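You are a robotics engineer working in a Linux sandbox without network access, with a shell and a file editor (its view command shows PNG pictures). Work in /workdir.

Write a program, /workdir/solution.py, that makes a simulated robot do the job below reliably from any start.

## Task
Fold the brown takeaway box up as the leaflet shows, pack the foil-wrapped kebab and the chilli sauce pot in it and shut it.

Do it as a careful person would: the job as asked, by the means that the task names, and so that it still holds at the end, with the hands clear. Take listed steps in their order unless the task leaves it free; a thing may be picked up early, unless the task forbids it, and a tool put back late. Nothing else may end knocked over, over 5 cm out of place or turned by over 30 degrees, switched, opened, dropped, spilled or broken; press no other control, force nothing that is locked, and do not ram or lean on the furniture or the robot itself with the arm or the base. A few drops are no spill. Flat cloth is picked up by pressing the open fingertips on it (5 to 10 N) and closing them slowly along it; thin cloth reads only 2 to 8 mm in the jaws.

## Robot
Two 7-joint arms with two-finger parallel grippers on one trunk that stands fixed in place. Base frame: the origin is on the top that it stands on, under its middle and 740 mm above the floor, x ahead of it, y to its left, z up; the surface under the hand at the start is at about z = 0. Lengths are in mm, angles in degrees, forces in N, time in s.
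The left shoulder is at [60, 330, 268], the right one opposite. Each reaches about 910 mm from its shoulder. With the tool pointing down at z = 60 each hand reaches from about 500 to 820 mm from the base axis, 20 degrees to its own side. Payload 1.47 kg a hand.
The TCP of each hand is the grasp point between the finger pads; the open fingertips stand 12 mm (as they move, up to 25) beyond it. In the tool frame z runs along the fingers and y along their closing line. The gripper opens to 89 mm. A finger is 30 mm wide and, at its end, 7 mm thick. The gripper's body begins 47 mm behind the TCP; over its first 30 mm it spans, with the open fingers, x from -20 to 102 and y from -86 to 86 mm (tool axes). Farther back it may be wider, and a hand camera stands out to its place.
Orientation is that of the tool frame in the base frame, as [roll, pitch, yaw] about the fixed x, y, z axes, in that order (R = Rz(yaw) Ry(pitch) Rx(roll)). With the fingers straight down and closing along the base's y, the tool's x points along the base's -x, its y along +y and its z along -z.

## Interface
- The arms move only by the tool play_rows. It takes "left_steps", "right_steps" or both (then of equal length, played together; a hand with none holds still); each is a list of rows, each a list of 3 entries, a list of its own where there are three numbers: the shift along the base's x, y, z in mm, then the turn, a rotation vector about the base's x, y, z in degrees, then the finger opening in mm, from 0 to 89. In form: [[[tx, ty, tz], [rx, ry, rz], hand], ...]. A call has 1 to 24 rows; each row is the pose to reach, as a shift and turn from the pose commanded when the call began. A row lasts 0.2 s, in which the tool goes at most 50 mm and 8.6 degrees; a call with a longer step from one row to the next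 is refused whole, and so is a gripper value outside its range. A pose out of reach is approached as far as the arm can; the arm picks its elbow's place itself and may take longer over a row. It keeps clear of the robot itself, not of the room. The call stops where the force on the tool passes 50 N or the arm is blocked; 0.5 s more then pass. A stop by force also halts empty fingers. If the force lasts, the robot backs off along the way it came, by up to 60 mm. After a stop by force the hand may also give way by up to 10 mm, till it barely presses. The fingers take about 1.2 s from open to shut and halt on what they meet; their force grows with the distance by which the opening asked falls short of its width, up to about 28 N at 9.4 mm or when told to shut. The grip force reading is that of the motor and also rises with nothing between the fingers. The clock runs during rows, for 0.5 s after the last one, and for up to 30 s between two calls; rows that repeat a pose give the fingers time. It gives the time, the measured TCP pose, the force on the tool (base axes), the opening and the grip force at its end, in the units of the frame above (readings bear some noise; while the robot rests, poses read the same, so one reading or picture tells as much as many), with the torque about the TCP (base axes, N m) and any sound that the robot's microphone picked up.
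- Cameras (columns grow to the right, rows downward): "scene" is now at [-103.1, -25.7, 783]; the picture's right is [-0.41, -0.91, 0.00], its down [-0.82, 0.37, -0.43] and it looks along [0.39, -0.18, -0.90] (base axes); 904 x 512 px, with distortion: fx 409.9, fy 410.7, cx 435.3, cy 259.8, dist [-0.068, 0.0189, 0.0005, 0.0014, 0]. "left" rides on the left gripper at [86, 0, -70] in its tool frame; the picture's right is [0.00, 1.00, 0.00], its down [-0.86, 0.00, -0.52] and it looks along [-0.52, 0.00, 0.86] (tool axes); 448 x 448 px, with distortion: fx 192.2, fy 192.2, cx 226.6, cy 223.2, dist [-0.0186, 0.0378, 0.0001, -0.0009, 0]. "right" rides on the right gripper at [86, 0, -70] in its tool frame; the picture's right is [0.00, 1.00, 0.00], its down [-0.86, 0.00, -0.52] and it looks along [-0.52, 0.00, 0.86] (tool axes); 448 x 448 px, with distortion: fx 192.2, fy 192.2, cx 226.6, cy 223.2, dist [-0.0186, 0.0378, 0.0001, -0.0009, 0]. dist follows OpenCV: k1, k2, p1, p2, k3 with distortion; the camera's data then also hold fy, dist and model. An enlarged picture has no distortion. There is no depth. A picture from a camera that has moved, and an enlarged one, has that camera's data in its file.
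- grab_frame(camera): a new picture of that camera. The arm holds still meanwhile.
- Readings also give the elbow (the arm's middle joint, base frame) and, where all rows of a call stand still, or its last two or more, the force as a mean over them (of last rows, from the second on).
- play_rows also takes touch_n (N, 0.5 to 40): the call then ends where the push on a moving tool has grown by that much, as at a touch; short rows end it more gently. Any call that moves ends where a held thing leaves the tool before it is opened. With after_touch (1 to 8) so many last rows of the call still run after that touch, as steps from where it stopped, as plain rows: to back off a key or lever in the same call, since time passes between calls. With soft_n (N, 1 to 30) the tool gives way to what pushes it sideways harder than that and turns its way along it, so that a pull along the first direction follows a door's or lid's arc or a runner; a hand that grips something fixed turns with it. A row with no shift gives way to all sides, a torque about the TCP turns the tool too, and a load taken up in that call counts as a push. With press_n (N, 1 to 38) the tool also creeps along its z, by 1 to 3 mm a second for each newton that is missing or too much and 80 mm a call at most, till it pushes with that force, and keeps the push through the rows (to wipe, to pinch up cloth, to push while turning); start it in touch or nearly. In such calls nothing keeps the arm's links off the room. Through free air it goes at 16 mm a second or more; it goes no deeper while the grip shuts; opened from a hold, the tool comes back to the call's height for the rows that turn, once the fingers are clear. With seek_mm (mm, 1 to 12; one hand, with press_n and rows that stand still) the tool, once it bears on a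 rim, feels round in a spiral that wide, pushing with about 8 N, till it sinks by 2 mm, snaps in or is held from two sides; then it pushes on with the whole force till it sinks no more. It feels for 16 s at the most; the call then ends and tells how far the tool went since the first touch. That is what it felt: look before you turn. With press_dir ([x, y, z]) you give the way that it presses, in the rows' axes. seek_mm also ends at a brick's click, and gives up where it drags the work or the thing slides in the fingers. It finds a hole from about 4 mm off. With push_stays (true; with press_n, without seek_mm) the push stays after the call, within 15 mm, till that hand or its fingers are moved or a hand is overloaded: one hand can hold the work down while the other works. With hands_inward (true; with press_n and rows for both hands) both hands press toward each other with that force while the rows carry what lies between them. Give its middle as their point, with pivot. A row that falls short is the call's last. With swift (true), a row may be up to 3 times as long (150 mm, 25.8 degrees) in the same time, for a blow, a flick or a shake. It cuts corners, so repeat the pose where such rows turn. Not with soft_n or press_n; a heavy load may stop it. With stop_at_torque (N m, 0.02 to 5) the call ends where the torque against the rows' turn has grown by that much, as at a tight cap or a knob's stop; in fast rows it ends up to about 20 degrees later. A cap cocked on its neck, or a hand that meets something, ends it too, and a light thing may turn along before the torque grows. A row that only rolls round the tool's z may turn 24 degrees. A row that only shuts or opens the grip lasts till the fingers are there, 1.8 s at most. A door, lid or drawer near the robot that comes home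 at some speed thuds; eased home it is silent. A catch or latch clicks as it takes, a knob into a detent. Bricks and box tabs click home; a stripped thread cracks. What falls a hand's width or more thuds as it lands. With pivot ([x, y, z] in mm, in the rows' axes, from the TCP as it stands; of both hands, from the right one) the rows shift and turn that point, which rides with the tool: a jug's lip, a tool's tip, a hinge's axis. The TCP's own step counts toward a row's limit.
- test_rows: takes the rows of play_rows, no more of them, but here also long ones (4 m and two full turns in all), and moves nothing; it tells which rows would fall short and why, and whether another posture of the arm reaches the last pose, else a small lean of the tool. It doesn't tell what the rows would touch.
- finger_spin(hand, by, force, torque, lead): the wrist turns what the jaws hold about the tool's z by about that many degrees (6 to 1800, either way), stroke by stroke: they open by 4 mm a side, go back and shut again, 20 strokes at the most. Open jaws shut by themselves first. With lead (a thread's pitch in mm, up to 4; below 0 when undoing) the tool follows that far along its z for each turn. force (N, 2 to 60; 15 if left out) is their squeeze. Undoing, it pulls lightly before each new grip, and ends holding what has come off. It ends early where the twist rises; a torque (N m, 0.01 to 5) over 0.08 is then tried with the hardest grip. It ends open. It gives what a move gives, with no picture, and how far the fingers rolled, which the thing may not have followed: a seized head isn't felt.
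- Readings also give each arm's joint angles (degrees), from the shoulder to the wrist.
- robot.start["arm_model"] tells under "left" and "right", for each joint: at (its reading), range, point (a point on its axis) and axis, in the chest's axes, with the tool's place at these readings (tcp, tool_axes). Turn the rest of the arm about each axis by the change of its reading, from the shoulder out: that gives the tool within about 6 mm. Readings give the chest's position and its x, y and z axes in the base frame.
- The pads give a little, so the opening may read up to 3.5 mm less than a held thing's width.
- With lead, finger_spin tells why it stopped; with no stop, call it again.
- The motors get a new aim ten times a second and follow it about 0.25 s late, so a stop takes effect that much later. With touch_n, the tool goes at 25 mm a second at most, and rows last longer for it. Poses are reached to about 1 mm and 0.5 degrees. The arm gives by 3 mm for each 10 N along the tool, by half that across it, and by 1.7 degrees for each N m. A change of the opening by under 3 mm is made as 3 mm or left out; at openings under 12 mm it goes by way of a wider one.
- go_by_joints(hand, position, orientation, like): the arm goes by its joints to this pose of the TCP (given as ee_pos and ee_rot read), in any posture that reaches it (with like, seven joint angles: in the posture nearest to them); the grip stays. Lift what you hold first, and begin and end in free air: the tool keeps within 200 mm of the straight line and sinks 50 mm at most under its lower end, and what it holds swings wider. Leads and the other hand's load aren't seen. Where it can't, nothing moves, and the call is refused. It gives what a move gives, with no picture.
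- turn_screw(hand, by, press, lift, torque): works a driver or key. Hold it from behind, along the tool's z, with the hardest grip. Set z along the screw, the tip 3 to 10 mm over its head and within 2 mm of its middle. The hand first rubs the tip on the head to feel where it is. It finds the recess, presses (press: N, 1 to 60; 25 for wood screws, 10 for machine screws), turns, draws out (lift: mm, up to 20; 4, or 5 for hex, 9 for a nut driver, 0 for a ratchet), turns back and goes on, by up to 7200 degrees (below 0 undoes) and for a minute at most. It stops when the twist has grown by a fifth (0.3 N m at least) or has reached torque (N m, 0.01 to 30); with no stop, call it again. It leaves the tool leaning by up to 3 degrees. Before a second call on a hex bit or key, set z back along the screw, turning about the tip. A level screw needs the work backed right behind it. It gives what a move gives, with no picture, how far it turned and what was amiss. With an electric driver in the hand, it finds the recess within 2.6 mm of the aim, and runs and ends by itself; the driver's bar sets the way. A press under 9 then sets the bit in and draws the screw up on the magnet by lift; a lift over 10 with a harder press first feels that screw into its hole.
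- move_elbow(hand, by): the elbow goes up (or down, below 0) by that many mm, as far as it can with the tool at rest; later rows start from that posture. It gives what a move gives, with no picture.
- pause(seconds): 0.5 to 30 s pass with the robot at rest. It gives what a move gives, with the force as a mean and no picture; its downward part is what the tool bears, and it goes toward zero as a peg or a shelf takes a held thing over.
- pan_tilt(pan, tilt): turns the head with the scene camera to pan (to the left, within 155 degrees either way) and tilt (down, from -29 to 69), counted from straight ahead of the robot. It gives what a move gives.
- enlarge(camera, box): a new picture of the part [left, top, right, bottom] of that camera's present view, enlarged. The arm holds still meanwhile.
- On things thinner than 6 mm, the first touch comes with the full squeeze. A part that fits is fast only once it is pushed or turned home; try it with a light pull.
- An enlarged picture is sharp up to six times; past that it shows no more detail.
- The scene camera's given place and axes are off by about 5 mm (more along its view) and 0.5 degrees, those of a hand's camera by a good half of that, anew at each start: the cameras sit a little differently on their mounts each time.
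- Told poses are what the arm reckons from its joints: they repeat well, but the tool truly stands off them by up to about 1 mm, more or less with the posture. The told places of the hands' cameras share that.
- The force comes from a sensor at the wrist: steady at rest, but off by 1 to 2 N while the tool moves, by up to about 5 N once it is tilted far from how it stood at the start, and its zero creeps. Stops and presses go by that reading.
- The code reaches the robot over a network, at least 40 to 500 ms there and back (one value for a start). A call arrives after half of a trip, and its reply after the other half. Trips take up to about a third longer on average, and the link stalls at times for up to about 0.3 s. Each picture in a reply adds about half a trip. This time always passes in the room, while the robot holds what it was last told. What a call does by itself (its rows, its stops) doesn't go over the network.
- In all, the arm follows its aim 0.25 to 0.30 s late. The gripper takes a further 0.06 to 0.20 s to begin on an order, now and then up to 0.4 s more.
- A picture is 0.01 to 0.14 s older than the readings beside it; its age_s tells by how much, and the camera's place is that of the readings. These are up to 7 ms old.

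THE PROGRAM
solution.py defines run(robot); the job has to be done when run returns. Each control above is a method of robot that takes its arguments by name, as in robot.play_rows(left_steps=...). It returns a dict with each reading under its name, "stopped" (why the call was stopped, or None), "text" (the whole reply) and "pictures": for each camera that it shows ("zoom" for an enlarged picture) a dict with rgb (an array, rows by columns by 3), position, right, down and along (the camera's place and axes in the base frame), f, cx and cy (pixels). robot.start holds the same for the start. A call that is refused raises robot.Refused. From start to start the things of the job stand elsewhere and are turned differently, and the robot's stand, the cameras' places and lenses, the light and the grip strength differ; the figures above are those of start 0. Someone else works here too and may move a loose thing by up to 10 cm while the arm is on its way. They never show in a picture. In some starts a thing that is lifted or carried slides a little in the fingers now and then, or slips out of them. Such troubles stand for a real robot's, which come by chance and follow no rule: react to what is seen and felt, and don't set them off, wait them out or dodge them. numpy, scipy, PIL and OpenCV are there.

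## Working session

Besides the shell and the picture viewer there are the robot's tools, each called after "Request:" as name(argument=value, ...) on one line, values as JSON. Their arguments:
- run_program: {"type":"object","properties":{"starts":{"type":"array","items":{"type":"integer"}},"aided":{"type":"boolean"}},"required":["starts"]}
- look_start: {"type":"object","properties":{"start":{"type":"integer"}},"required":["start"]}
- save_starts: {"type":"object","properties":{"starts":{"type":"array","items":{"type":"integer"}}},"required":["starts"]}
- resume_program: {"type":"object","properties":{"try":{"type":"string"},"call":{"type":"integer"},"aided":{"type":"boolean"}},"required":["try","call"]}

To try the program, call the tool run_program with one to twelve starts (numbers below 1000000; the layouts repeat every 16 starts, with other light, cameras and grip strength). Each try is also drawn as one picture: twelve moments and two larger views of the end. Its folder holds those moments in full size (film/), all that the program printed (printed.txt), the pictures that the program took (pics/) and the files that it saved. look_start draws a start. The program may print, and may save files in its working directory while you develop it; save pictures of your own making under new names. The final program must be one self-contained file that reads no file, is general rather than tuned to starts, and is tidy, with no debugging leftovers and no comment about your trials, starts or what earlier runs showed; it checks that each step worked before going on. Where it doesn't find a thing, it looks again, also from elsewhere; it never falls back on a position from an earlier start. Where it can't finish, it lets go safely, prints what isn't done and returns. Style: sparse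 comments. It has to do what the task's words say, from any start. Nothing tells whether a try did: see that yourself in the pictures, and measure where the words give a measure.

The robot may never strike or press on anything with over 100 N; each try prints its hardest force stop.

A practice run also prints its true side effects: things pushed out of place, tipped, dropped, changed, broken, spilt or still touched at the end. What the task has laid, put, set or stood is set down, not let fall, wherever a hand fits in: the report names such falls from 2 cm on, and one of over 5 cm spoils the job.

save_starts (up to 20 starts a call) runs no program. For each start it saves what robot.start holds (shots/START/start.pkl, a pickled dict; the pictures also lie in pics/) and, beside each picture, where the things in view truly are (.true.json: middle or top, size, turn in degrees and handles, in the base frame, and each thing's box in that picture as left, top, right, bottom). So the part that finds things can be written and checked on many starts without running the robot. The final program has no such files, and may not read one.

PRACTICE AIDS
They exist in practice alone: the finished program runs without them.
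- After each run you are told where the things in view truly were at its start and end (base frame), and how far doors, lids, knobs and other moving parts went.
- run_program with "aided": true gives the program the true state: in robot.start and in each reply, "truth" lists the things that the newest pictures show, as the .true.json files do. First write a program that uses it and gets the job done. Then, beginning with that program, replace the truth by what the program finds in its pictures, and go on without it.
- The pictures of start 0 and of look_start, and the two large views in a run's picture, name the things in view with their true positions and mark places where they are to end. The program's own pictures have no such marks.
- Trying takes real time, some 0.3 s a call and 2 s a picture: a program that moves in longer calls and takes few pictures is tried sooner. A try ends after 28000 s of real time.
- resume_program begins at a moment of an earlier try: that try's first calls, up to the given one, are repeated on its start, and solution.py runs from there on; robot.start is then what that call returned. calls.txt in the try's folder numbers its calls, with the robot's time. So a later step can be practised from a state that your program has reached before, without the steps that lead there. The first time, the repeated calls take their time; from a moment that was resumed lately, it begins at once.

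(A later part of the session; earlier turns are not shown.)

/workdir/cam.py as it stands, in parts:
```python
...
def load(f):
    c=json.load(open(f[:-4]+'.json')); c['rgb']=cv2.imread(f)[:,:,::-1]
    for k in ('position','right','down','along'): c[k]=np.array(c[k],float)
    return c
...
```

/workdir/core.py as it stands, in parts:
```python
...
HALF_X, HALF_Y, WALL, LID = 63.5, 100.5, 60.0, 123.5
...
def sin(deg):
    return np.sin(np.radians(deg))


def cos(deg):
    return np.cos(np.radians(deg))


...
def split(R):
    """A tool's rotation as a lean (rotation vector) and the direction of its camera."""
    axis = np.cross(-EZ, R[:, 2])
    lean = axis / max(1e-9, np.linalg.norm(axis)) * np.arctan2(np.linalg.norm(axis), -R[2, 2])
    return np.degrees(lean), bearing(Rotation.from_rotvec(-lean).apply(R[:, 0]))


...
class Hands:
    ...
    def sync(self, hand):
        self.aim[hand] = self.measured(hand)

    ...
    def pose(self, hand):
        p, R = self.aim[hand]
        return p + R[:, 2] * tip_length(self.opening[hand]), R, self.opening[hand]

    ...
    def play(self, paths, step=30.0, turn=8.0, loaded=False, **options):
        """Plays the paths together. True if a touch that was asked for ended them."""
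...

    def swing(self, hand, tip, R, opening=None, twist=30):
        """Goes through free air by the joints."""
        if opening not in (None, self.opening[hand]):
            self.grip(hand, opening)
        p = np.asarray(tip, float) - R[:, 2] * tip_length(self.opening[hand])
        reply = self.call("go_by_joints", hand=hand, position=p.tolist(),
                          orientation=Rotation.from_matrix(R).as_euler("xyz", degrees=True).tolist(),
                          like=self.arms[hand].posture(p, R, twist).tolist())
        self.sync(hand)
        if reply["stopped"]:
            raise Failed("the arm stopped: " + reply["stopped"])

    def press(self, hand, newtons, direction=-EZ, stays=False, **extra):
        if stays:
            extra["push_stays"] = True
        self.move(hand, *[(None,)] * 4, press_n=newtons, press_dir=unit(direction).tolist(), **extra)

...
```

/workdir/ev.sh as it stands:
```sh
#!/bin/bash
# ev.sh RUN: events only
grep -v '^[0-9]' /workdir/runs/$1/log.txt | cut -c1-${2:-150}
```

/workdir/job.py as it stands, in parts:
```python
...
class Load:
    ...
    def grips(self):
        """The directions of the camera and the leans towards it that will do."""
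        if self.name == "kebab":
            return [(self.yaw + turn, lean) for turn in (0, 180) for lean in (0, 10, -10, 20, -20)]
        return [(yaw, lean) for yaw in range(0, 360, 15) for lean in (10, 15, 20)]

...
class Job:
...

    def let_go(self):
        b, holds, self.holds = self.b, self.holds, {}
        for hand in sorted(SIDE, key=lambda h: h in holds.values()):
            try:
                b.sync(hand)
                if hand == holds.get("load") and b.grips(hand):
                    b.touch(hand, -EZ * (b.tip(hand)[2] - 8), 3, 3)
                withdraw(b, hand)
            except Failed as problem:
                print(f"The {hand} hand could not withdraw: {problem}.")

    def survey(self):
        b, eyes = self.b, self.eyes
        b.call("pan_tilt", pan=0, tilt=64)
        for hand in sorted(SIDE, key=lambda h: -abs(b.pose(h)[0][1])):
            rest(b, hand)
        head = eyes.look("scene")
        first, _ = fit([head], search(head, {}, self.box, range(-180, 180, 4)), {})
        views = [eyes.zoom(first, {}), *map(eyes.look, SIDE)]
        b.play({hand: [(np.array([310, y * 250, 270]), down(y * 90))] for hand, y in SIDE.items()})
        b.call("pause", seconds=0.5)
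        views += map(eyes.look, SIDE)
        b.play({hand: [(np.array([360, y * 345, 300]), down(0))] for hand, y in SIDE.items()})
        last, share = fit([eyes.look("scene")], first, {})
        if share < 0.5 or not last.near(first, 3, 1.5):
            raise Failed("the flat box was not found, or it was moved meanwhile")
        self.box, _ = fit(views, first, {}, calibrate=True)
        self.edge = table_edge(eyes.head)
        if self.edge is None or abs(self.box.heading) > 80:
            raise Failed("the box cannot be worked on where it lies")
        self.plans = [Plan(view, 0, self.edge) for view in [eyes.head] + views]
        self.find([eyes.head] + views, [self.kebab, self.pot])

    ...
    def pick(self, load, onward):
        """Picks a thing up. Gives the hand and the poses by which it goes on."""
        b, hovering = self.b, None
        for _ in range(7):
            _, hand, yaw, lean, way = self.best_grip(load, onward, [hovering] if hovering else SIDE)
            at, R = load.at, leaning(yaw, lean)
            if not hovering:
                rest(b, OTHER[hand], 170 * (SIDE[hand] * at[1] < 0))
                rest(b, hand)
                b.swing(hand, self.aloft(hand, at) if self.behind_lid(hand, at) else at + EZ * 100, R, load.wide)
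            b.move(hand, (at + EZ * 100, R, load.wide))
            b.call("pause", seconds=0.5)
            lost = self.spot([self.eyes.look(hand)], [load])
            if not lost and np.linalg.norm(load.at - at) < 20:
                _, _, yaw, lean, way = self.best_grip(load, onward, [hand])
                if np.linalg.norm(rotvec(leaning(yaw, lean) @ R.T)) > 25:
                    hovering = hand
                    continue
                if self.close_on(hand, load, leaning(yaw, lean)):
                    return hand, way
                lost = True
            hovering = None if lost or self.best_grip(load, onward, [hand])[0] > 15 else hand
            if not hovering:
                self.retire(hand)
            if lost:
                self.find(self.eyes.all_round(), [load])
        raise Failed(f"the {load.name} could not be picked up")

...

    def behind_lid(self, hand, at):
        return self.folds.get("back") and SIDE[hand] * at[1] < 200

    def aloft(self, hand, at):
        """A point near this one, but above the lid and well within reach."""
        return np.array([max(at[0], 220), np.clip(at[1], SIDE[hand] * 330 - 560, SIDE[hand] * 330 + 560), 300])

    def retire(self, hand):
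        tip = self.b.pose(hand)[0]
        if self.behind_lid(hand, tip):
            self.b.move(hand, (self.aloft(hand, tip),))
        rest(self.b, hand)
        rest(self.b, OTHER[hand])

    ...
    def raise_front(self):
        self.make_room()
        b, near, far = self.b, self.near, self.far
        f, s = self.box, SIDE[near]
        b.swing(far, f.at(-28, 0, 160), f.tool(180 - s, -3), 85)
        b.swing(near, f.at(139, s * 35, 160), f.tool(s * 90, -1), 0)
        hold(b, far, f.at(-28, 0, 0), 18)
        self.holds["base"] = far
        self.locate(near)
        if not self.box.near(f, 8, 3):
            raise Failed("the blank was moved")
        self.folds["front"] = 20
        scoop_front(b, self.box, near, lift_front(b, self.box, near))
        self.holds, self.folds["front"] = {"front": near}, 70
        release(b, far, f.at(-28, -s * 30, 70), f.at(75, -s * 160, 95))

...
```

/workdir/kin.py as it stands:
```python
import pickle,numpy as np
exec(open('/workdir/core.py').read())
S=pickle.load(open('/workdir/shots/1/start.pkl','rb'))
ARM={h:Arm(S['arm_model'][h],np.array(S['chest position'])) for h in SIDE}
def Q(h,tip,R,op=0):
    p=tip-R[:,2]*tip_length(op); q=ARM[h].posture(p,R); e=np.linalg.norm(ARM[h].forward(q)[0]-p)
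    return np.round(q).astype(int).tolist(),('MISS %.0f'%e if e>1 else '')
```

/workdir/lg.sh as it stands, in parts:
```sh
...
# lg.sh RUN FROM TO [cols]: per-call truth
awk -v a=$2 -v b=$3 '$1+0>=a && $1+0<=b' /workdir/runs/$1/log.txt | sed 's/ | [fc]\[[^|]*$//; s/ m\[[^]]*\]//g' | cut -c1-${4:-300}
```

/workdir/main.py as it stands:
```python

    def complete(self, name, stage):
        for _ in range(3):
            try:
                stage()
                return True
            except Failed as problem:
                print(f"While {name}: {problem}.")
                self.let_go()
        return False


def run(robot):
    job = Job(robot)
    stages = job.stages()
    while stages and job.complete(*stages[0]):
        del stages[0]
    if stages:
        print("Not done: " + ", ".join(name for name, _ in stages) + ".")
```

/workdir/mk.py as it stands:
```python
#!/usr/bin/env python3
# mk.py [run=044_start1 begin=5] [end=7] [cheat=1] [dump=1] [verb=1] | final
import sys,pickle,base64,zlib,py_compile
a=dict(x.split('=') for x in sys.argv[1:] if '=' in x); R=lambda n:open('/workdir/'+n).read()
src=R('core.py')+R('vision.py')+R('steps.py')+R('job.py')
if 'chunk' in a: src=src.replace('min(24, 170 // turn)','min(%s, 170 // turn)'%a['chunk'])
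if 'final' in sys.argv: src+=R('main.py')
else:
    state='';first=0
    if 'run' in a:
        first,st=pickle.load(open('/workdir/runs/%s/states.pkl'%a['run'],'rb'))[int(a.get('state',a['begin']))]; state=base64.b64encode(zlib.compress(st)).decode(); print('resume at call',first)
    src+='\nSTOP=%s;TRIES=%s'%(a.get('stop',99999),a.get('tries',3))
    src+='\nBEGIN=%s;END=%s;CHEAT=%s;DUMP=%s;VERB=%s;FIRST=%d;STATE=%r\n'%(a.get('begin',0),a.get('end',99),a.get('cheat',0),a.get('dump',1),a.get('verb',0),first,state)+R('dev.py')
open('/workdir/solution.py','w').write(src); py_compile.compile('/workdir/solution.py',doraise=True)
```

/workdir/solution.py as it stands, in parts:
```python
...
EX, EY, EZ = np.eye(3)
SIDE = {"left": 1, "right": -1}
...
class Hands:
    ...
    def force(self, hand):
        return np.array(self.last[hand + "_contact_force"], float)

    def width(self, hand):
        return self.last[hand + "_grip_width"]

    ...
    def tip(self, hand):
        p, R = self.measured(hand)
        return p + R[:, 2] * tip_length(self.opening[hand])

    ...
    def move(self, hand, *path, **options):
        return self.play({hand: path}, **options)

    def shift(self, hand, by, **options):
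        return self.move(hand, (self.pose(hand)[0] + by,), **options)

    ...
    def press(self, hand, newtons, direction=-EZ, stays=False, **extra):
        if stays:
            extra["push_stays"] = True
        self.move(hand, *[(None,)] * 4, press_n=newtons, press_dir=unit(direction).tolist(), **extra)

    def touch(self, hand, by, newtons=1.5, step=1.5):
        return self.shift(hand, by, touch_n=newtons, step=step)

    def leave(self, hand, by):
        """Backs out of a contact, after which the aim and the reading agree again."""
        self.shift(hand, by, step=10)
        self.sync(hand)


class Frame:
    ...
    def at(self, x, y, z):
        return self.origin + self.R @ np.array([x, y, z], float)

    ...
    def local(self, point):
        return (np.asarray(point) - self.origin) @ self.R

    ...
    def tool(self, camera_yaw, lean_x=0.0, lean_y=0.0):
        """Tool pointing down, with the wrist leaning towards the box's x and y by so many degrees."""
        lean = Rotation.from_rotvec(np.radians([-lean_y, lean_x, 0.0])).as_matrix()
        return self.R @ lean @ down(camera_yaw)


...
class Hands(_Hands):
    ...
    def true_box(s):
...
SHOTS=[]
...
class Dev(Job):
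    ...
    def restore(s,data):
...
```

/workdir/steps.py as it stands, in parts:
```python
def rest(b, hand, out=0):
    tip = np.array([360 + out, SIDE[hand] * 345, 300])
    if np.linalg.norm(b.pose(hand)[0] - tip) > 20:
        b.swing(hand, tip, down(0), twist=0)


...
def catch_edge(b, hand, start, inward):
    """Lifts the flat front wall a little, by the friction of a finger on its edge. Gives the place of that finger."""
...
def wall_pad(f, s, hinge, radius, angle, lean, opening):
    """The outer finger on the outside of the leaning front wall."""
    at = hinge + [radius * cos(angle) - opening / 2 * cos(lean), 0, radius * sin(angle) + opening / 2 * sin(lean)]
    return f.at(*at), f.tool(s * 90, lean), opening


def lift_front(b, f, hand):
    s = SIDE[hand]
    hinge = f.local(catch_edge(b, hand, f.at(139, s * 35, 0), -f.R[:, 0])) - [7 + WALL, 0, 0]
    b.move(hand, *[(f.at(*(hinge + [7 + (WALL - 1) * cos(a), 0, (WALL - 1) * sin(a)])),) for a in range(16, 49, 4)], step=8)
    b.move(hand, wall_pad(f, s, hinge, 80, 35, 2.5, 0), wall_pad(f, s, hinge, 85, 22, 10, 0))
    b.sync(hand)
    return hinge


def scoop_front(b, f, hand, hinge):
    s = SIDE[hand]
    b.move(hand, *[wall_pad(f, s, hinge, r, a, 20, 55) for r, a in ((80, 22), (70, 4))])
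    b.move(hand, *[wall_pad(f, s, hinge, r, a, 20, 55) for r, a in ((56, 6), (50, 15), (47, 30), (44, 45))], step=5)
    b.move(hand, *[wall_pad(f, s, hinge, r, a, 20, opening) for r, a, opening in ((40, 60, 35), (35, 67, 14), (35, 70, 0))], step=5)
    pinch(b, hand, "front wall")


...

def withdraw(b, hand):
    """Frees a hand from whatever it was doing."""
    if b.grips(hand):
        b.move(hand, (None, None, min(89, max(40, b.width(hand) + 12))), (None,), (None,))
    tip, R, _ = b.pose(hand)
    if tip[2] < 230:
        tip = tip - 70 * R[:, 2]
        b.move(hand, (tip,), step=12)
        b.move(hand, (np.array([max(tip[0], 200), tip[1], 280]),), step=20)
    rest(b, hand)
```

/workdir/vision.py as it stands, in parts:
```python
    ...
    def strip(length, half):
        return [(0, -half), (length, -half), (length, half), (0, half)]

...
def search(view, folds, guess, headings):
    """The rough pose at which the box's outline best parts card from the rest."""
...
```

```bash
cd /workdir && cat > cl.py <<'EOF'
#!/usr/bin/env python3
# cl.py RUN PATTERN [hand] [max]: compact per-call log of calls whose name matches, or FROM-TO
import sys,re
run,pat=sys.argv[1:3]; hand=sys.argv[3] if len(sys.argv)>3 else 'lr'; n=int(sys.argv[4]) if len(sys.argv)>4 else 40
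m=re.fullmatch(r'(\d+)-(\d+)',pat); prev=None
for l in open(f'/workdir/runs/{run}/log.txt'):
    if not l[0].isdigit(): continue
    p=[x.strip() for x in l.split('|')]; w=p[0].split()
    if (int(m[1])<=int(w[0])<=int(m[2])) if m else re.search(pat,w[1]):
        if w[1].startswith(('look','zoom')): continue
        hs=[re.sub(r' m\[[^]]*\]','',x) if 'm' not in hand else x for x in p[2:4] if x[0] in hand]
        if 'q' not in hand: hs=[re.sub(r' q\[[^]]*\]','',x) for x in hs]
        ang=set(p[1].replace('?','').split()); d=sorted(ang-prev) if prev is not None else []; prev=ang
        print(w[0],w[1].split('<')[0],*(w[4:7] if 'b' in hand else []),*d,*[h.replace(', ',',') for h in hs],p[4].replace(', ',',') if 'k' in hand and len(p)>4 else '')
        n-=1
        if not n: break
EOF
chmod +x cl.py; ./cl.py 051_start2 catch_edge l; ./cl.py 051_start3 catch_edge l; ./cl.py 045_start1 catch_edge l;  ./cl.py 051_start0 catch_edge r | tail -26; sed -n 28,32p runs/051_start0/calls.txt | cut -c1-400
```

```text
45 catch_edge l [139,35,9] f[0.1,0.1,-0.2] w0.0 
46 touch l [140,34,0] f[0.2,-0.2,0.6] w0.0 
47 touch l [130,33,1] f[1.3,-0.0,-0.1] w0.0 
48 press l [129,33,1] f[7.2,1.4,-0.1] w0.0 
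49 catch_edge front=12 l [127,34,13] f[8.1,1.6,-0.3] w0.0 
45 catch_edge l [139,36,10] f[-0.2,0.4,-0.3] w0.0 
46 touch l [140,36,0] f[0.0,0.0,-0.2] w0.0 
47 touch l [129,36,0] f[2.1,0.4,-0.1] w0.0 
48 press l [129,35,1] f[5.9,1.3,-0.3] w0.0 
49 catch_edge front=12 l [127,35,13] f[8.4,3.0,-0.6] w0.0 
52 catch_edge l [139,35,8] f[0.1,0.3,0.2] w0.0 
53 touch l [139,35,0] f[0.1,0.2,0.5] w0.0 
54 touch l [130,35,1] f[1.7,-0.1,0.3] w0.0 
55 press l [129,35,0] f[6.0,1.1,0.2] w0.0 
56 catch_edge front=12 l [127,35,13] f[7.8,3.6,-0.3] w0.0 
59 touch r [139,-35,0] f[-0.0,0.2,0.4] w0.0 
60 touch r [125,-35,2] f[-1.7,0.5,3.9] w0.0 
61 press r [119,-35,2] f[1.9,-0.2,3.6] w0.0 
62 catch_edge r [114,-35,13] f[-0.4,-0.3,0.2] w0.0 
63 catch_edge r [137,-36,7] f[-0.2,-0.0,0.1] w0.0 
64 touch r [137,-36,0] f[-0.2,-0.0,0.4] w0.0 
65 touch r [127,-36,1] f[-1.8,0.6,3.8] w0.0 
66 press r [118,-36,2] f[1.8,0.5,3.1] w0.0 
67 catch_edge r [114,-35,12] f[-0.1,0.0,-0.2] w0.0 
68 catch_edge r [138,-35,7] f[-0.2,0.2,0.3] w0.0 
69 touch r [137,-35,0] f[-0.3,-0.1,0.3] w0.0 
70 touch r [126,-35,2] f[-1.9,0.1,3.7] w0.0 
71 press r [114,-35,2] f[1.6,-0.8,3.9] w0.0 
72 catch_edge r [111,-35,11] f[-0.0,-0.1,0.1] w0.0 
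91 catch_edge r [140,-36,9] f[-0.2,-0.0,0.4] w0.0 
92 touch r [139,-35,0] f[-0.4,-0.0,0.4] w0.0 
93 touch r [127,-36,2] f[-1.1,-0.5,3.5] w0.0 
94 press r [121,-36,2] f[1.7,-0.3,3.8] w0.0 
95 catch_edge r [117,-36,12] f[-0.0,0.4,-0.4] w0.0 
96 catch_edge r [137,-35,7] f[-0.5,-0.1,0.2] w0.0 
97 touch r [138,-35,0] f[-0.6,0.1,0.4] w0.0 
98 touch r [127,-35,2] f[-1.0,0.1,3.5] w0.0 
99 press r [119,-35,2] f[1.5,0.3,3.5] w0.0 
100 catch_edge r [115,-35,11] f[-0.4,0.1,0.0] w0.0 
101 catch_edge r [137,-35,7] f[-0.6,0.2,0.0] w0.0 
102 touch r [138,-35,0] f[-0.4,-0.1,0.4] w0.0 
28 60.9 s play_rows
29 64.9 s play_rows
30 66.5 s play_rows
31 68.5 s play_rows
32 69.6 s play_rows
```

```bash
cd /workdir && python3 - <<'EOF'
s=open('mk.py').read()
s=s.replace("open('/workdir/solution.py','w')","""if 'exp' in a:
    src+='\\ndef run(robot):\\n    j=Dev(robot); b=j.b; o=dict(b.opening),dict(b.aim); j.restore(zlib.decompress(base64.b64decode(STATE))); b.opening,b.aim=o; b.n=%s; j.box=f=b.true_box()\\n    b.opening.update({h:0 for h in SIDE if b.width(h)<7})\\n    def P(*a): print(*a,b.ang(),*["%%s %%s f%%s w%%.1f"%%(h[0],np.round(f.local(b.tip(h)),1).tolist(),np.round(b.force(h)@f.R,1).tolist(),b.width(h)) for h in WATCH])\\n    try:\\n'%a.get('at',0)+''.join('        '+l for l in R(a['exp']).splitlines(True))+"\\n    except Exception: print(traceback.format_exc()[-600:])\\n    open('log.txt','w').write('\\\\n'.join(b.log))\\n    if SHOTS: pickle.dump(SHOTS,open('shots.pkl','wb'))\\nWATCH=%r\\n"%[h for h in ('left','right') if h[0] in a.get('watch','lr')]
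open('/workdir/solution.py','w')""")
open('mk.py','w').write(s)
EOF
cat > tmp/x.py <<'EOF'
h='right'; inward=-f.R[:,0]
for yaw,lean,deeper in ((-90,-1,1.2),(-90,-4,0),(90,-1,0),(-90,-1,0)):
    R=f.tool(yaw,lean); start=f.at(139,-35,0)
    b.move(h,(start+EZ*30,R,0),(start+EZ*9,))
    b.touch(h,-EZ*15,2,1); P('table',yaw,lean,deeper)
    if deeper: b.shift(h,-EZ*deeper); P('deeper')
    b.touch(h,inward*18,4,1); P('edge')
    b.press(h,7,inward); P('press')
    b.leave(h,-inward*8+EZ*1)
EOF
./mk.py run=051_start0 begin=1 exp=tmp/x.py at=26 watch=r
```

```text
resume at call 13
```

Request:
resume_program(try="051_start0", call=26, aided=true)

```text
start 0: the program ran to its end; ended at 68 s after 7 calls; force stops 1, the hardest at 50 N; side effects: tk box is still touched; tk box front is still touched; picture: runs/052_start0/film.png
truly, at the start (base frame, mm): brown takeaway box middle [226.0, -112.0, 1.0], turned 112.0 degrees; foil-wrapped kebab middle [216.0, -458.0, 15.0], turned -158.0 degrees; brown takeaway box inside top [222.0, -114.0, 2.0], turned 112.0 degrees; chilli sauce pot middle [33.0, 112.0, 14.0], turned 53.0 degrees; brown takeaway box front wall middle [313.0, -78.0, 1.0], turned to 0.0 degrees (shut 90.0, open 0.0); brown takeaway box left front ear middle [358.0, -196.0, 1.0], turned to -0.0 degrees (shut 90.0, open 0.0); brown takeaway box right front ear middle [265.0, 39.0, 1.0], turned to -0.0 degrees (shut 90.0, open 0.0); tea strainer middle [15.0, -965.0, 22.0], turned 90.0 degrees; brown takeaway box left outer wall middle [274.0, -234.0, 1.0], turned to 0.0 degrees (shut 90.0, open 0.0); brown takeaway box right outer wall middle [178.0, 10.0, 1.0], turned to 0.0 degrees (shut 90.0, open 0.0); brown takeaway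 box left wall top middle [286.0, -264.0, 1.0], turned to 0.0 degrees (shut 90.0, open 0.0); brown takeaway box right wall top middle [166.0, 40.0, 1.0], turned to 0.0 degrees (shut 90.0, open 0.0); brown takeaway box left inner wall middle [298.0, -294.0, 1.0], turned to 0.0 degrees (shut 90.0, open 0.0); garlic sauce pot middle [285.0, 190.0, 14.0], turned 90.0 degrees; brown takeaway box back wall middle [139.0, -147.0, 1.0], turned to -0.0 degrees (shut 90.0, open 0.0); brown takeaway box right inner wall middle [155.0, 69.0, 1.0], turned to 0.0 degrees (shut 90.0, open 0.0)
truly, at the end (base frame, mm): brown takeaway box middle [226.0, -113.0, 1.0], turned 112.0 degrees; brown takeaway box inside top [222.0, -114.0, 2.0], turned 112.0 degrees; chilli sauce pot middle [33.0, 112.0, 14.0], turned 53.0 degrees; brown takeaway box front wall middle [313.0, -78.0, 1.0], turned to -0.0 degrees (shut 90.0, open 0.0); brown takeaway box back wall middle [139.0, -147.0, 1.0], turned to 0.0 degrees (shut 90.0, open 0.0); brown takeaway box left front ear middle [358.0, -197.0, 1.0], turned to 0.0 degrees (shut 90.0, open 0.0); brown takeaway box left outer wall middle [274.0, -234.0, 1.0], turned to 0.0 degrees (shut 90.0, open 0.0); brown takeaway box right outer wall middle [178.0, 9.0, 1.0], turned to 0.0 degrees (shut 90.0, open 0.0); brown takeaway box left back ear middle [187.0, -264.0, 1.0], turned to 0.0 degrees (shut 90.0, open 0.0); brown takeaway box right back ear middle [94.0, -28.0, 1.0], turned to 0.0 degrees (shut 90.0, open 0.0); brown takeaway box lid middle [53.0, -181.0, 1.0], turned to -0.0 degrees (shut 90.0, open 0.0); brown takeaway box left wall top middle [286.0, -265.0, 1.0], turned to -0.0 degrees (shut 90.0, open 0.0); brown takeaway box right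 front ear middle [265.0, 39.0, 1.0], turned to 0.0 degrees (shut 90.0, open 0.0); brown takeaway box right wall top middle [166.0, 39.0, 1.0], turned to -0.0 degrees (shut 90.0, open 0.0); brown takeaway box left inner wall middle [298.0, -294.0, 1.0], turned to -0.0 degrees (shut 90.0, open 0.0); brown takeaway box left lid wing middle [93.0, -289.0, 1.0], turned to -0.0 degrees (shut 90.0, open 0.0)
truly, parts that move: brown takeaway box front wall turns from 90 (shut) to 0 (open) degrees: 0 at the start, 0 to 0 on the way, -0 at the end; brown takeaway box left front ear turns from 90 (shut) to 0 (open) degrees: -0 at the start, -0 to -0 on the way, 0 at the end; brown takeaway box right front ear turns from 90 (shut) to 0 (open) degrees: -0 at the start, -0 to -0 on the way, 0 at the end; brown takeaway box left outer wall turns from 90 (shut) to 0 (open) degrees: 0 at the start, 0 to 0 on the way, 0 at the end; brown takeaway box right outer wall turns from 90 (shut) to 0 (open) degrees: 0 at the start, 0 to 0 on the way, 0 at the end; brown takeaway box left wall top turns from 90 (shut) to 0 (open) degrees: 0 at the start, 0 to 0 on the way, -0 at the end; brown takeaway box right wall top turns from 90 (shut) to 0 (open) degrees: 0 at the start, 0 to 0 on the way, -0 at the end; brown takeaway box left inner wall turns from 90 (shut) to 0 (open) degrees: 0 at the start, 0 to 0 on the way, -0 at the end
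table -90 -1 1.2  r [139.0, -34.6, -0.0] f[-0.2, -0.1, 0.4] w0.0
deeper  r [139.0, -34.6, -0.1] f[-1.2, -0.4, 2.9] w0.0
edge  r [131.0, -35.2, -0.0] f[-2.0, 0.4, 4.9] w0.0
press  r [126.2, -35.0, 1.5] f[3.1, -0.1, 5.5] w0.0
   [32] stops so far: 1, the hardest at 50 N | stopped in row 1 (right hand): the force on the tool passed its limit at 50 N (the readings are from after the stop)

    return self.move(hand, (self.pose(hand)[0] + by,), **options)
           ~~~~~~~~~^^^^^^^^^^^^^^^^^^^^^^^^^^^^^^^^^^^^^^^^^^^^^
  File "solution.py", line 215, in move
    return self.play({hand: path}, **options)
           ~~~~~~~~~^^^^^^^^^^^^^^^^^^^^^^^^^
  File "solution.py", line 210, in play
    raise Failed("the arm stopped: " + (stopped or reply["text"].split("out of reach")[1][:160]))
<run_path>.Failed: the arm stopped: stopped in row 1 (right hand): the force on the tool passed its limit at 50 N (the readings are from after the stop); the commanded pose is now the measured one
```

```bash
cd /workdir && cat > tmp/x.py <<'EOF'
h='right'; inward=-f.R[:,0]
for yaw,lean,op in ((-90,-4,0),(90,-1,0),(-90,2,0),(-90,-3,30),(0,-1,0)):
    R=f.tool(yaw,lean); start=f.at(139+op/2+8*(yaw==0),-35,0)
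    if yaw==90: b.move(h,(start+f.R@[60,0,80],),(start+f.R@[60,0,80],R)); R=f.tool(yaw,lean)
    b.move(h,(start+EZ*30,R,op),(start+EZ*9,))
    b.touch(h,-EZ*15,2,1); P('table',yaw,lean,op)
    b.touch(h,inward*18,4,1); P('edge')
    b.press(h,7,inward); P('press')
    b.leave(h,-inward*8+EZ*20)
EOF
sed -i 's/(90,-1,0),//; /if yaw==90/d' tmp/x.py; ./mk.py run=051_start0 begin=1 exp=tmp/x.py at=26 watch=r; ./cl.py 051_start2 pinch lr 3; ./cl.py 051_start3 pinch lr 3
```

```text
resume at call 13
55 pinch l [75,33,35] f[2.2,0.5,3.5] w2.1 r [-28,0,1] f[-2.8,-3.1,18.4] w87.1 
99 pinch Lbackear=-13 Lfrontear=-9 Rbackear=-13 Rfrontear=-9 back=92 front=90 l [64,-70,36] f[-1.3,0.7,-0.1] w2.1 r [0,203,3] f[1.7,-1.3,25.7] w89.6 
127 pinch Rbackear=91 Rfrontear=89 back=84 l [64,-70,36] f[-0.7,0.3,-0.2] w2.1 r [64,70,36] f[0.5,-0.2,0.1] w2.1 
55 pinch l [75,35,34] f[3.2,1.4,-0.4] w2.2 r [-27,2,0] f[-2.7,-3.7,17.1] w88.6 
100 pinch Lbackear=-13 Lfrontear=-9 Rbackear=-13 Rfrontear=-9 back=92 front=90 lid=4 l [64,-70,36] f[0.6,-0.0,-0.4] w2.2 r [0,203,3] f[1.0,-0.5,24.9] w89.6 
128 pinch Rbackear=92 Rfrontear=90 back=84 l [64,-70,37] f[-0.8,-0.2,0.1] w2.2 r [64,70,36] f[0.2,0.3,1.6] w2.2 
```

Request:
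resume_program(try="051_start0", call=26, aided=true)

```text
start 0: the program ran to its end; ended at 104 s after 21 calls; force stops 0; side effects: tk box is still touched; picture: runs/053_start0/film.png
truly, at the start (base frame, mm): brown takeaway box middle [226.0, -112.0, 1.0], turned 112.0 degrees; foil-wrapped kebab middle [216.0, -458.0, 15.0], turned -158.0 degrees; brown takeaway box inside top [222.0, -114.0, 2.0], turned 112.0 degrees; chilli sauce pot middle [33.0, 112.0, 14.0], turned 53.0 degrees; brown takeaway box front wall middle [313.0, -78.0, 1.0], turned to 0.0 degrees (shut 90.0, open 0.0); brown takeaway box left front ear middle [358.0, -196.0, 1.0], turned to -0.0 degrees (shut 90.0, open 0.0); brown takeaway box right front ear middle [265.0, 39.0, 1.0], turned to -0.0 degrees (shut 90.0, open 0.0); tea strainer middle [15.0, -965.0, 22.0], turned 90.0 degrees; brown takeaway box left outer wall middle [274.0, -234.0, 1.0], turned to 0.0 degrees (shut 90.0, open 0.0); brown takeaway box right outer wall middle [178.0, 10.0, 1.0], turned to 0.0 degrees (shut 90.0, open 0.0); brown takeaway box left wall top middle [286.0, -264.0, 1.0], turned to 0.0 degrees (shut 90.0, open 0.0); brown takeaway box right wall top middle [166.0, 40.0, 1.0], turned to 0.0 degrees (shut 90.0, open 0.0); brown takeaway box left inner wall middle [298.0, -294.0, 1.0], turned to 0.0 degrees (shut 90.0, open 0.0); garlic sauce pot middle [285.0, 190.0, 14.0], turned 90.0 degrees; brown takeaway box back wall middle [139.0, -147.0, 1.0], turned to -0.0 degrees (shut 90.0, open 0.0); brown takeaway box right inner wall middle [155.0, 69.0, 1.0], turned to 0.0 degrees (shut 90.0, open 0.0)
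truly, at the end (base frame, mm): brown takeaway box middle [225.0, -115.0, 1.0], turned 111.0 degrees; foil-wrapped kebab middle [216.0, -458.0, 15.0], turned -158.0 degrees; brown takeaway box inside top [221.0, -116.0, 2.0], turned 111.0 degrees; chilli sauce pot middle [33.0, 112.0, 14.0], turned 53.0 degrees; brown takeaway box back wall middle [138.0, -149.0, 1.0], turned to 0.0 degrees (shut 90.0, open 0.0); brown takeaway box front wall middle [312.0, -81.0, 1.0], turned to 0.5 degrees (shut 90.0, open 0.0); brown takeaway box left front ear middle [357.0, -199.0, 1.0], turned to -0.0 degrees (shut 90.0, open 0.0); brown takeaway box left outer wall middle [273.0, -237.0, 1.0], turned to 0.2 degrees (shut 90.0, open 0.0); brown takeaway box right outer wall middle [177.0, 7.0, 1.0], turned to 0.2 degrees (shut 90.0, open 0.0); brown takeaway box left back ear middle [185.0, -266.0, 1.0], turned to 0.2 degrees (shut 90.0, open 0.0); brown takeaway box right back ear middle [93.0, -30.0, 1.0], turned to 0.0 degrees (shut 90.0, open 0.0); brown takeaway box lid middle [52.0, -182.0, 1.0], turned to 0.0 degrees (shut 90.0, open 0.0); brown takeaway box left wall top middle [284.0, -267.0, 1.0], turned to -0.0 degrees (shut 90.0, open 0.0); brown takeaway box right wall top middle [165.0, 37.0, 1.0], turned to -0.0 degrees (shut 90.0, open 0.0); brown takeaway box right front ear middle [264.0, 37.0, 1.0], turned to 0.0 degrees (shut 90.0, open 0.0); brown takeaway box left inner wall middle [296.0, -296.0, 1.0], turned to -0.0 degrees (shut 90.0, open 0.0)
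truly, parts that move: brown takeaway box front wall turns from 90 (shut) to 0 (open) degrees: 0 at the start, 0 to 1.8 on the way, 0.5 at the end; brown takeaway box left front ear turns from 90 (shut) to 0 (open) degrees: -0 at the start, -0 to -0 on the way, -0 at the end; brown takeaway box right front ear turns from 90 (shut) to 0 (open) degrees: -0 at the start, -0 to -0 on the way, 0 at the end; brown takeaway box left outer wall turns from 90 (shut) to 0 (open) degrees: 0 at the start, 0 to 0.2 on the way, 0.2 at the end; brown takeaway box right outer wall turns from 90 (shut) to 0 (open) degrees: 0 at the start, 0 to 0.2 on the way, 0.2 at the end; brown takeaway box left wall top turns from 90 (shut) to 0 (open) degrees: 0 at the start, 0 to 0 on the way, -0 at the end; brown takeaway box right wall top turns from 90 (shut) to 0 (open) degrees: 0 at the start, 0 to 0 on the way, -0 at the end; brown takeaway box left inner wall turns from 90 (shut) to 0 (open) degrees: 0 at the start, 0 to 0 on the way, -0 at the end
table -90 -4 0  r [139.3, -35.1, 0.1] f[-0.0, 0.2, -0.1] w0.0
edge  r [126.6, -34.9, 1.7] f[-1.7, -0.3, 3.3] w0.0
press  r [119.6, -34.8, 2.0] f[1.9, 0.3, 3.3] w0.0
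table -90 2 0  r [139.3, -35.0, 0.2] f[-0.6, -0.3, 0.6] w0.0
edge  r [125.4, -34.8, 1.4] f[-0.5, -0.7, 3.6] w0.0
press  r [119.8, -34.6, 1.9] f[1.9, -0.3, 3.6] w0.0
table -90 -3 30  r [154.4, -35.3, 1.0] f[0.0, -0.2, 0.2] w30.0
edge  r [136.1, -34.5, 1.7] f[1.0, -0.5, 1.6] w30.0
press  r [129.4, -34.7, 1.5] f[1.1, -1.0, 2.3] w30.0
table 0 -1 0  r [147.6, -35.6, 0.2] f[-0.5, -0.1, 0.4] w0.0
edge  r [138.0, -35.6, 1.3] f[0.6, -0.4, -0.2] w0.0
press  r [136.6, -36.2, 1.3] f[5.5, -1.3, 0.1] w0.0
```

```bash
cd /workdir && python3 - <<'EOF'
s=open('steps.py').read()
i=s.index('def lift_front'); j=s.index('def scoop_front')
s=s[:i]+'''def lift_front(b, f, hand):
    """Bends the front wall up until it stays off the table. Gives the place of its crease."""
    s = SIDE[hand]
    hinge = f.local(catch_edge(b, hand, f.at(147, s * 35, 0), -f.R[:, 0])) - [15 + WALL, 0, 0]

    def beside(radius, angle):
        return (f.at(*(hinge + [15 + radius * cos(angle), 0, radius * sin(angle)])),)

    b.move(hand, *[beside(WALL - 1, angle) for angle in range(16, 49, 4)], step=8)
    b.move(hand, beside(72, 35), beside(80, 22))
    b.sync(hand)
    b.move(hand, wall_pad(f, s, hinge, 95, 20, 10, 0))
    return hinge


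'''+s[j:]
i=s.index('def withdraw')
s=s[:i]+'''def withdraw(b):
    """Frees both hands from whatever they were doing."""
    paths = {}
    for hand in SIDE:
        if b.grips(hand):
            b.move(hand, (None, None, min(89, max(40, b.width(hand) + 12))), (None,), (None,))
        tip, R, _ = b.pose(hand)
        if tip[2] < 230:
            tip = tip - 70 * R[:, 2]
            paths[hand] = [(tip,), (np.array([max(tip[0], 200), tip[1], 280]),)]
    if paths:
        b.play(paths, step=15)
    for hand in sorted(SIDE, key=lambda h: -b.pose(h)[0][0]):
        rest(b, hand)
'''
open('steps.py','w').write(s)
s=open('job.py').read()
i=s.index('    def let_go'); j=s.index('    def survey')
s=s[:i]+'''    def let_go(self):
        b, carrier, self.holds = self.b, self.holds.get("load"), {}
        for _ in range(2):
            try:
                for hand in SIDE:
                    b.sync(hand)
                if carrier and b.grips(carrier):
                    b.touch(carrier, -EZ * (b.tip(carrier)[2] - 8), 3, 3)
                return withdraw(b)
            except Failed as problem:
                print(f"While letting go: {problem}.")

'''+s[j:]
s=s.replace("b.swing(near, f.at(139, s * 35, 160), f.tool(s * 90, -1), 0)","b.swing(near, f.at(147, s * 35, 160), f.tool(0, -1), 0)")
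s=s.replace('''                b.swing(hand, self.aloft(hand, at) if self.behind_lid(hand, at) else at + EZ * 100, R, load.wide)''','''                b.swing(hand, self.aloft(hand, at) if SIDE[hand] * at[1] < 200 else at + EZ * 100, R, load.wide)''')
s=s.replace('''    def behind_lid(self, hand, at):
        return self.folds.get("back") and SIDE[hand] * at[1] < 200

''','').replace("if self.behind_lid(hand, tip):","if SIDE[hand] * tip[1] < 200:")
s=s.replace('''"""A point near this one, but above the lid and well within reach."""
        return np.array([max(at[0], 220),''','''"""A point near this one, but above the lid, clear of the trunk and well within reach."""
        return np.array([max(at[0], 260),''')
open('job.py','w').write(s)
s=open('core.py').read()
i=s.index('    def swing'); j=s.index('    def press')
print(s[i:j])
EOF
python3 dry.py 0,13,15,11,14,7 2>&1 | cut -c1-120; ./mk.py end=3
```

```text
    def swing(self, hand, tip, R, opening=None, twist=30):
        """Goes through free air by the joints."""
        if opening not in (None, self.opening[hand]):
            self.grip(hand, opening)
        p = np.asarray(tip, float) - R[:, 2] * tip_length(self.opening[hand])
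        reply = self.call("go_by_joints", hand=hand, position=p.tolist(),
                          orientation=Rotation.from_matrix(R).as_euler("xyz", degrees=True).tolist(),
                          like=self.arms[hand].posture(p, R, twist).tolist())
        self.sync(hand)
        if reply["stopped"]:
            raise Failed("the arm stopped: " + reply["stopped"])


LAYOUT 0
   right turn [295. -80.] gap 16 {'left': [345.0, -75.0], 'right': [345.0, -75.0]} [300. -27.]
   kebab cost 11 ('right', 22, 20) to [283.0, -27.0, 14.0] 90
   chill cost 15 ('right', 90, 20) to [333.0, -27.0, 17.0] 180
      3 hold_flap l | J6 12
      3 crease_front r | elbow 114, robot 1
      6 carry l | J7 170
      6 bend_ears r | elbow 74
      8 drop_front l | J7 170
LAYOUT 13
   kebab cost 11 ('left', 329, -20) to [300.0, -390.0, 12.0] -90
   left turn [295.  10.] gap 99 {'left': [295.0, -60.0], 'right': [295.0, 60.0]} [285.   3.]
   kebab cost 10 ('right', np.float64(-90.00000000000001), 20) to [268.0, 3.0, 14.0] 90
   chill cost 18 ('left', 60, 15) to [318.0, 3.0, 17.0] -180
      1 release r | robot -5
      3 crease_front l | robot 1
      5 bend_ears r | J7 166, J6 10, elbow 95
      6 drop_front l | elbow 80
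      6 bend_ears l | J7 166, J6 10, elbow 95
      7 roll_side l | J6 11, elbow 79
      8 drop_front r | elbow 80
      8 roll_side r | J6 11, elbow 79
      10 bring l | elbow 83
      13 drop_tuck r | elbow 75
LAYOUT 15
   kebab cost 4 ('right', 56, 10) to [300.0, -390.0, 12.0] -90
   left turn [295.  10.] gap 30 {'left': [295.0, -60.0], 'right': [295.0, 60.0]} [285.   3.]
   kebab cost 10 ('right', np.float64(-90.00000000000001), 20) to [268.0, 3.0, 14.0] 90
   chill cost 18 ('left', 60, 15) to [318.0, 3.0, 17.0] -180
      3 crease_front l | robot 1
      5 bend_ears r | J7 166, J6 10, elbow 95
      6 drop_front l | elbow 80
      6 bend_ears l | J7 166, J6 10, elbow 95
      7 roll_side l | J6 11, elbow 79
      8 drop_front r | elbow 80
      8 roll_side r | J6 11, elbow 79
      10 bring l | elbow 80
      13 drop_tuck r | elbow 75
LAYOUT 11
   kebab cost 9 ('left', 54, 0) to [310.0, -320.0, 12.0] 150
   left turn [295.  10.] gap 143 {'left': [345.0, -30.0], 'right': [345.0, 30.0]} [300.   3.]
   kebab cost 7 ('right', np.float64(330.0), 10) to [283.0, 3.0, 14.0] 90
   chill cost 14 ('left', 45, 15) to [333.0, 3.0, 17.0] -180
      3 crease_front l | robot 1
      5 bend_ears r | elbow 72
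      6 bend_ears l | elbow 72
LAYOUT 14
   kebab cost 11 ('left', -64, -10) to [310.0, -320.0, 12.0] -30
   left turn [295.  10.] gap 131 {'left': [345.0, -30.0], 'right': [345.0, 30.0]} [300.   3.]
   kebab cost 7 ('right', np.float64(-30.000000000000036), 10) to [283.0, 3.0, 14.0] 90
   chill cost 17 ('left', 105, 15) to [333.0, 3.0, 17.0] -180
      3 crease_front l | robot 1
      5 bend_ears r | elbow 72
      6 bend_ears l | elbow 72
      10 bring l | elbow 71
LAYOUT 7
   kebab cost 12 ('left', -18, 20) to [310.0, -320.0, 12.0] 150
   left turn [295.  10.] gap 58 {'left': [345.0, -30.0], 'right': [345.0, 30.0]} [300.   3.]
   kebab cost 7 ('right', np.float64(330.0), 10) to [283.0, 3.0, 14.0] 90
   chill cost 16 ('left', 150, 15) to [333.0, 3.0, 17.0] -180
      1 pick l | J4min 39
      3 crease_front l | robot 1
      5 bend_ears r | elbow 72
      6 bend_ears l | elbow 72
      10 bring l | J4 178, elbow 71, robot -4
```

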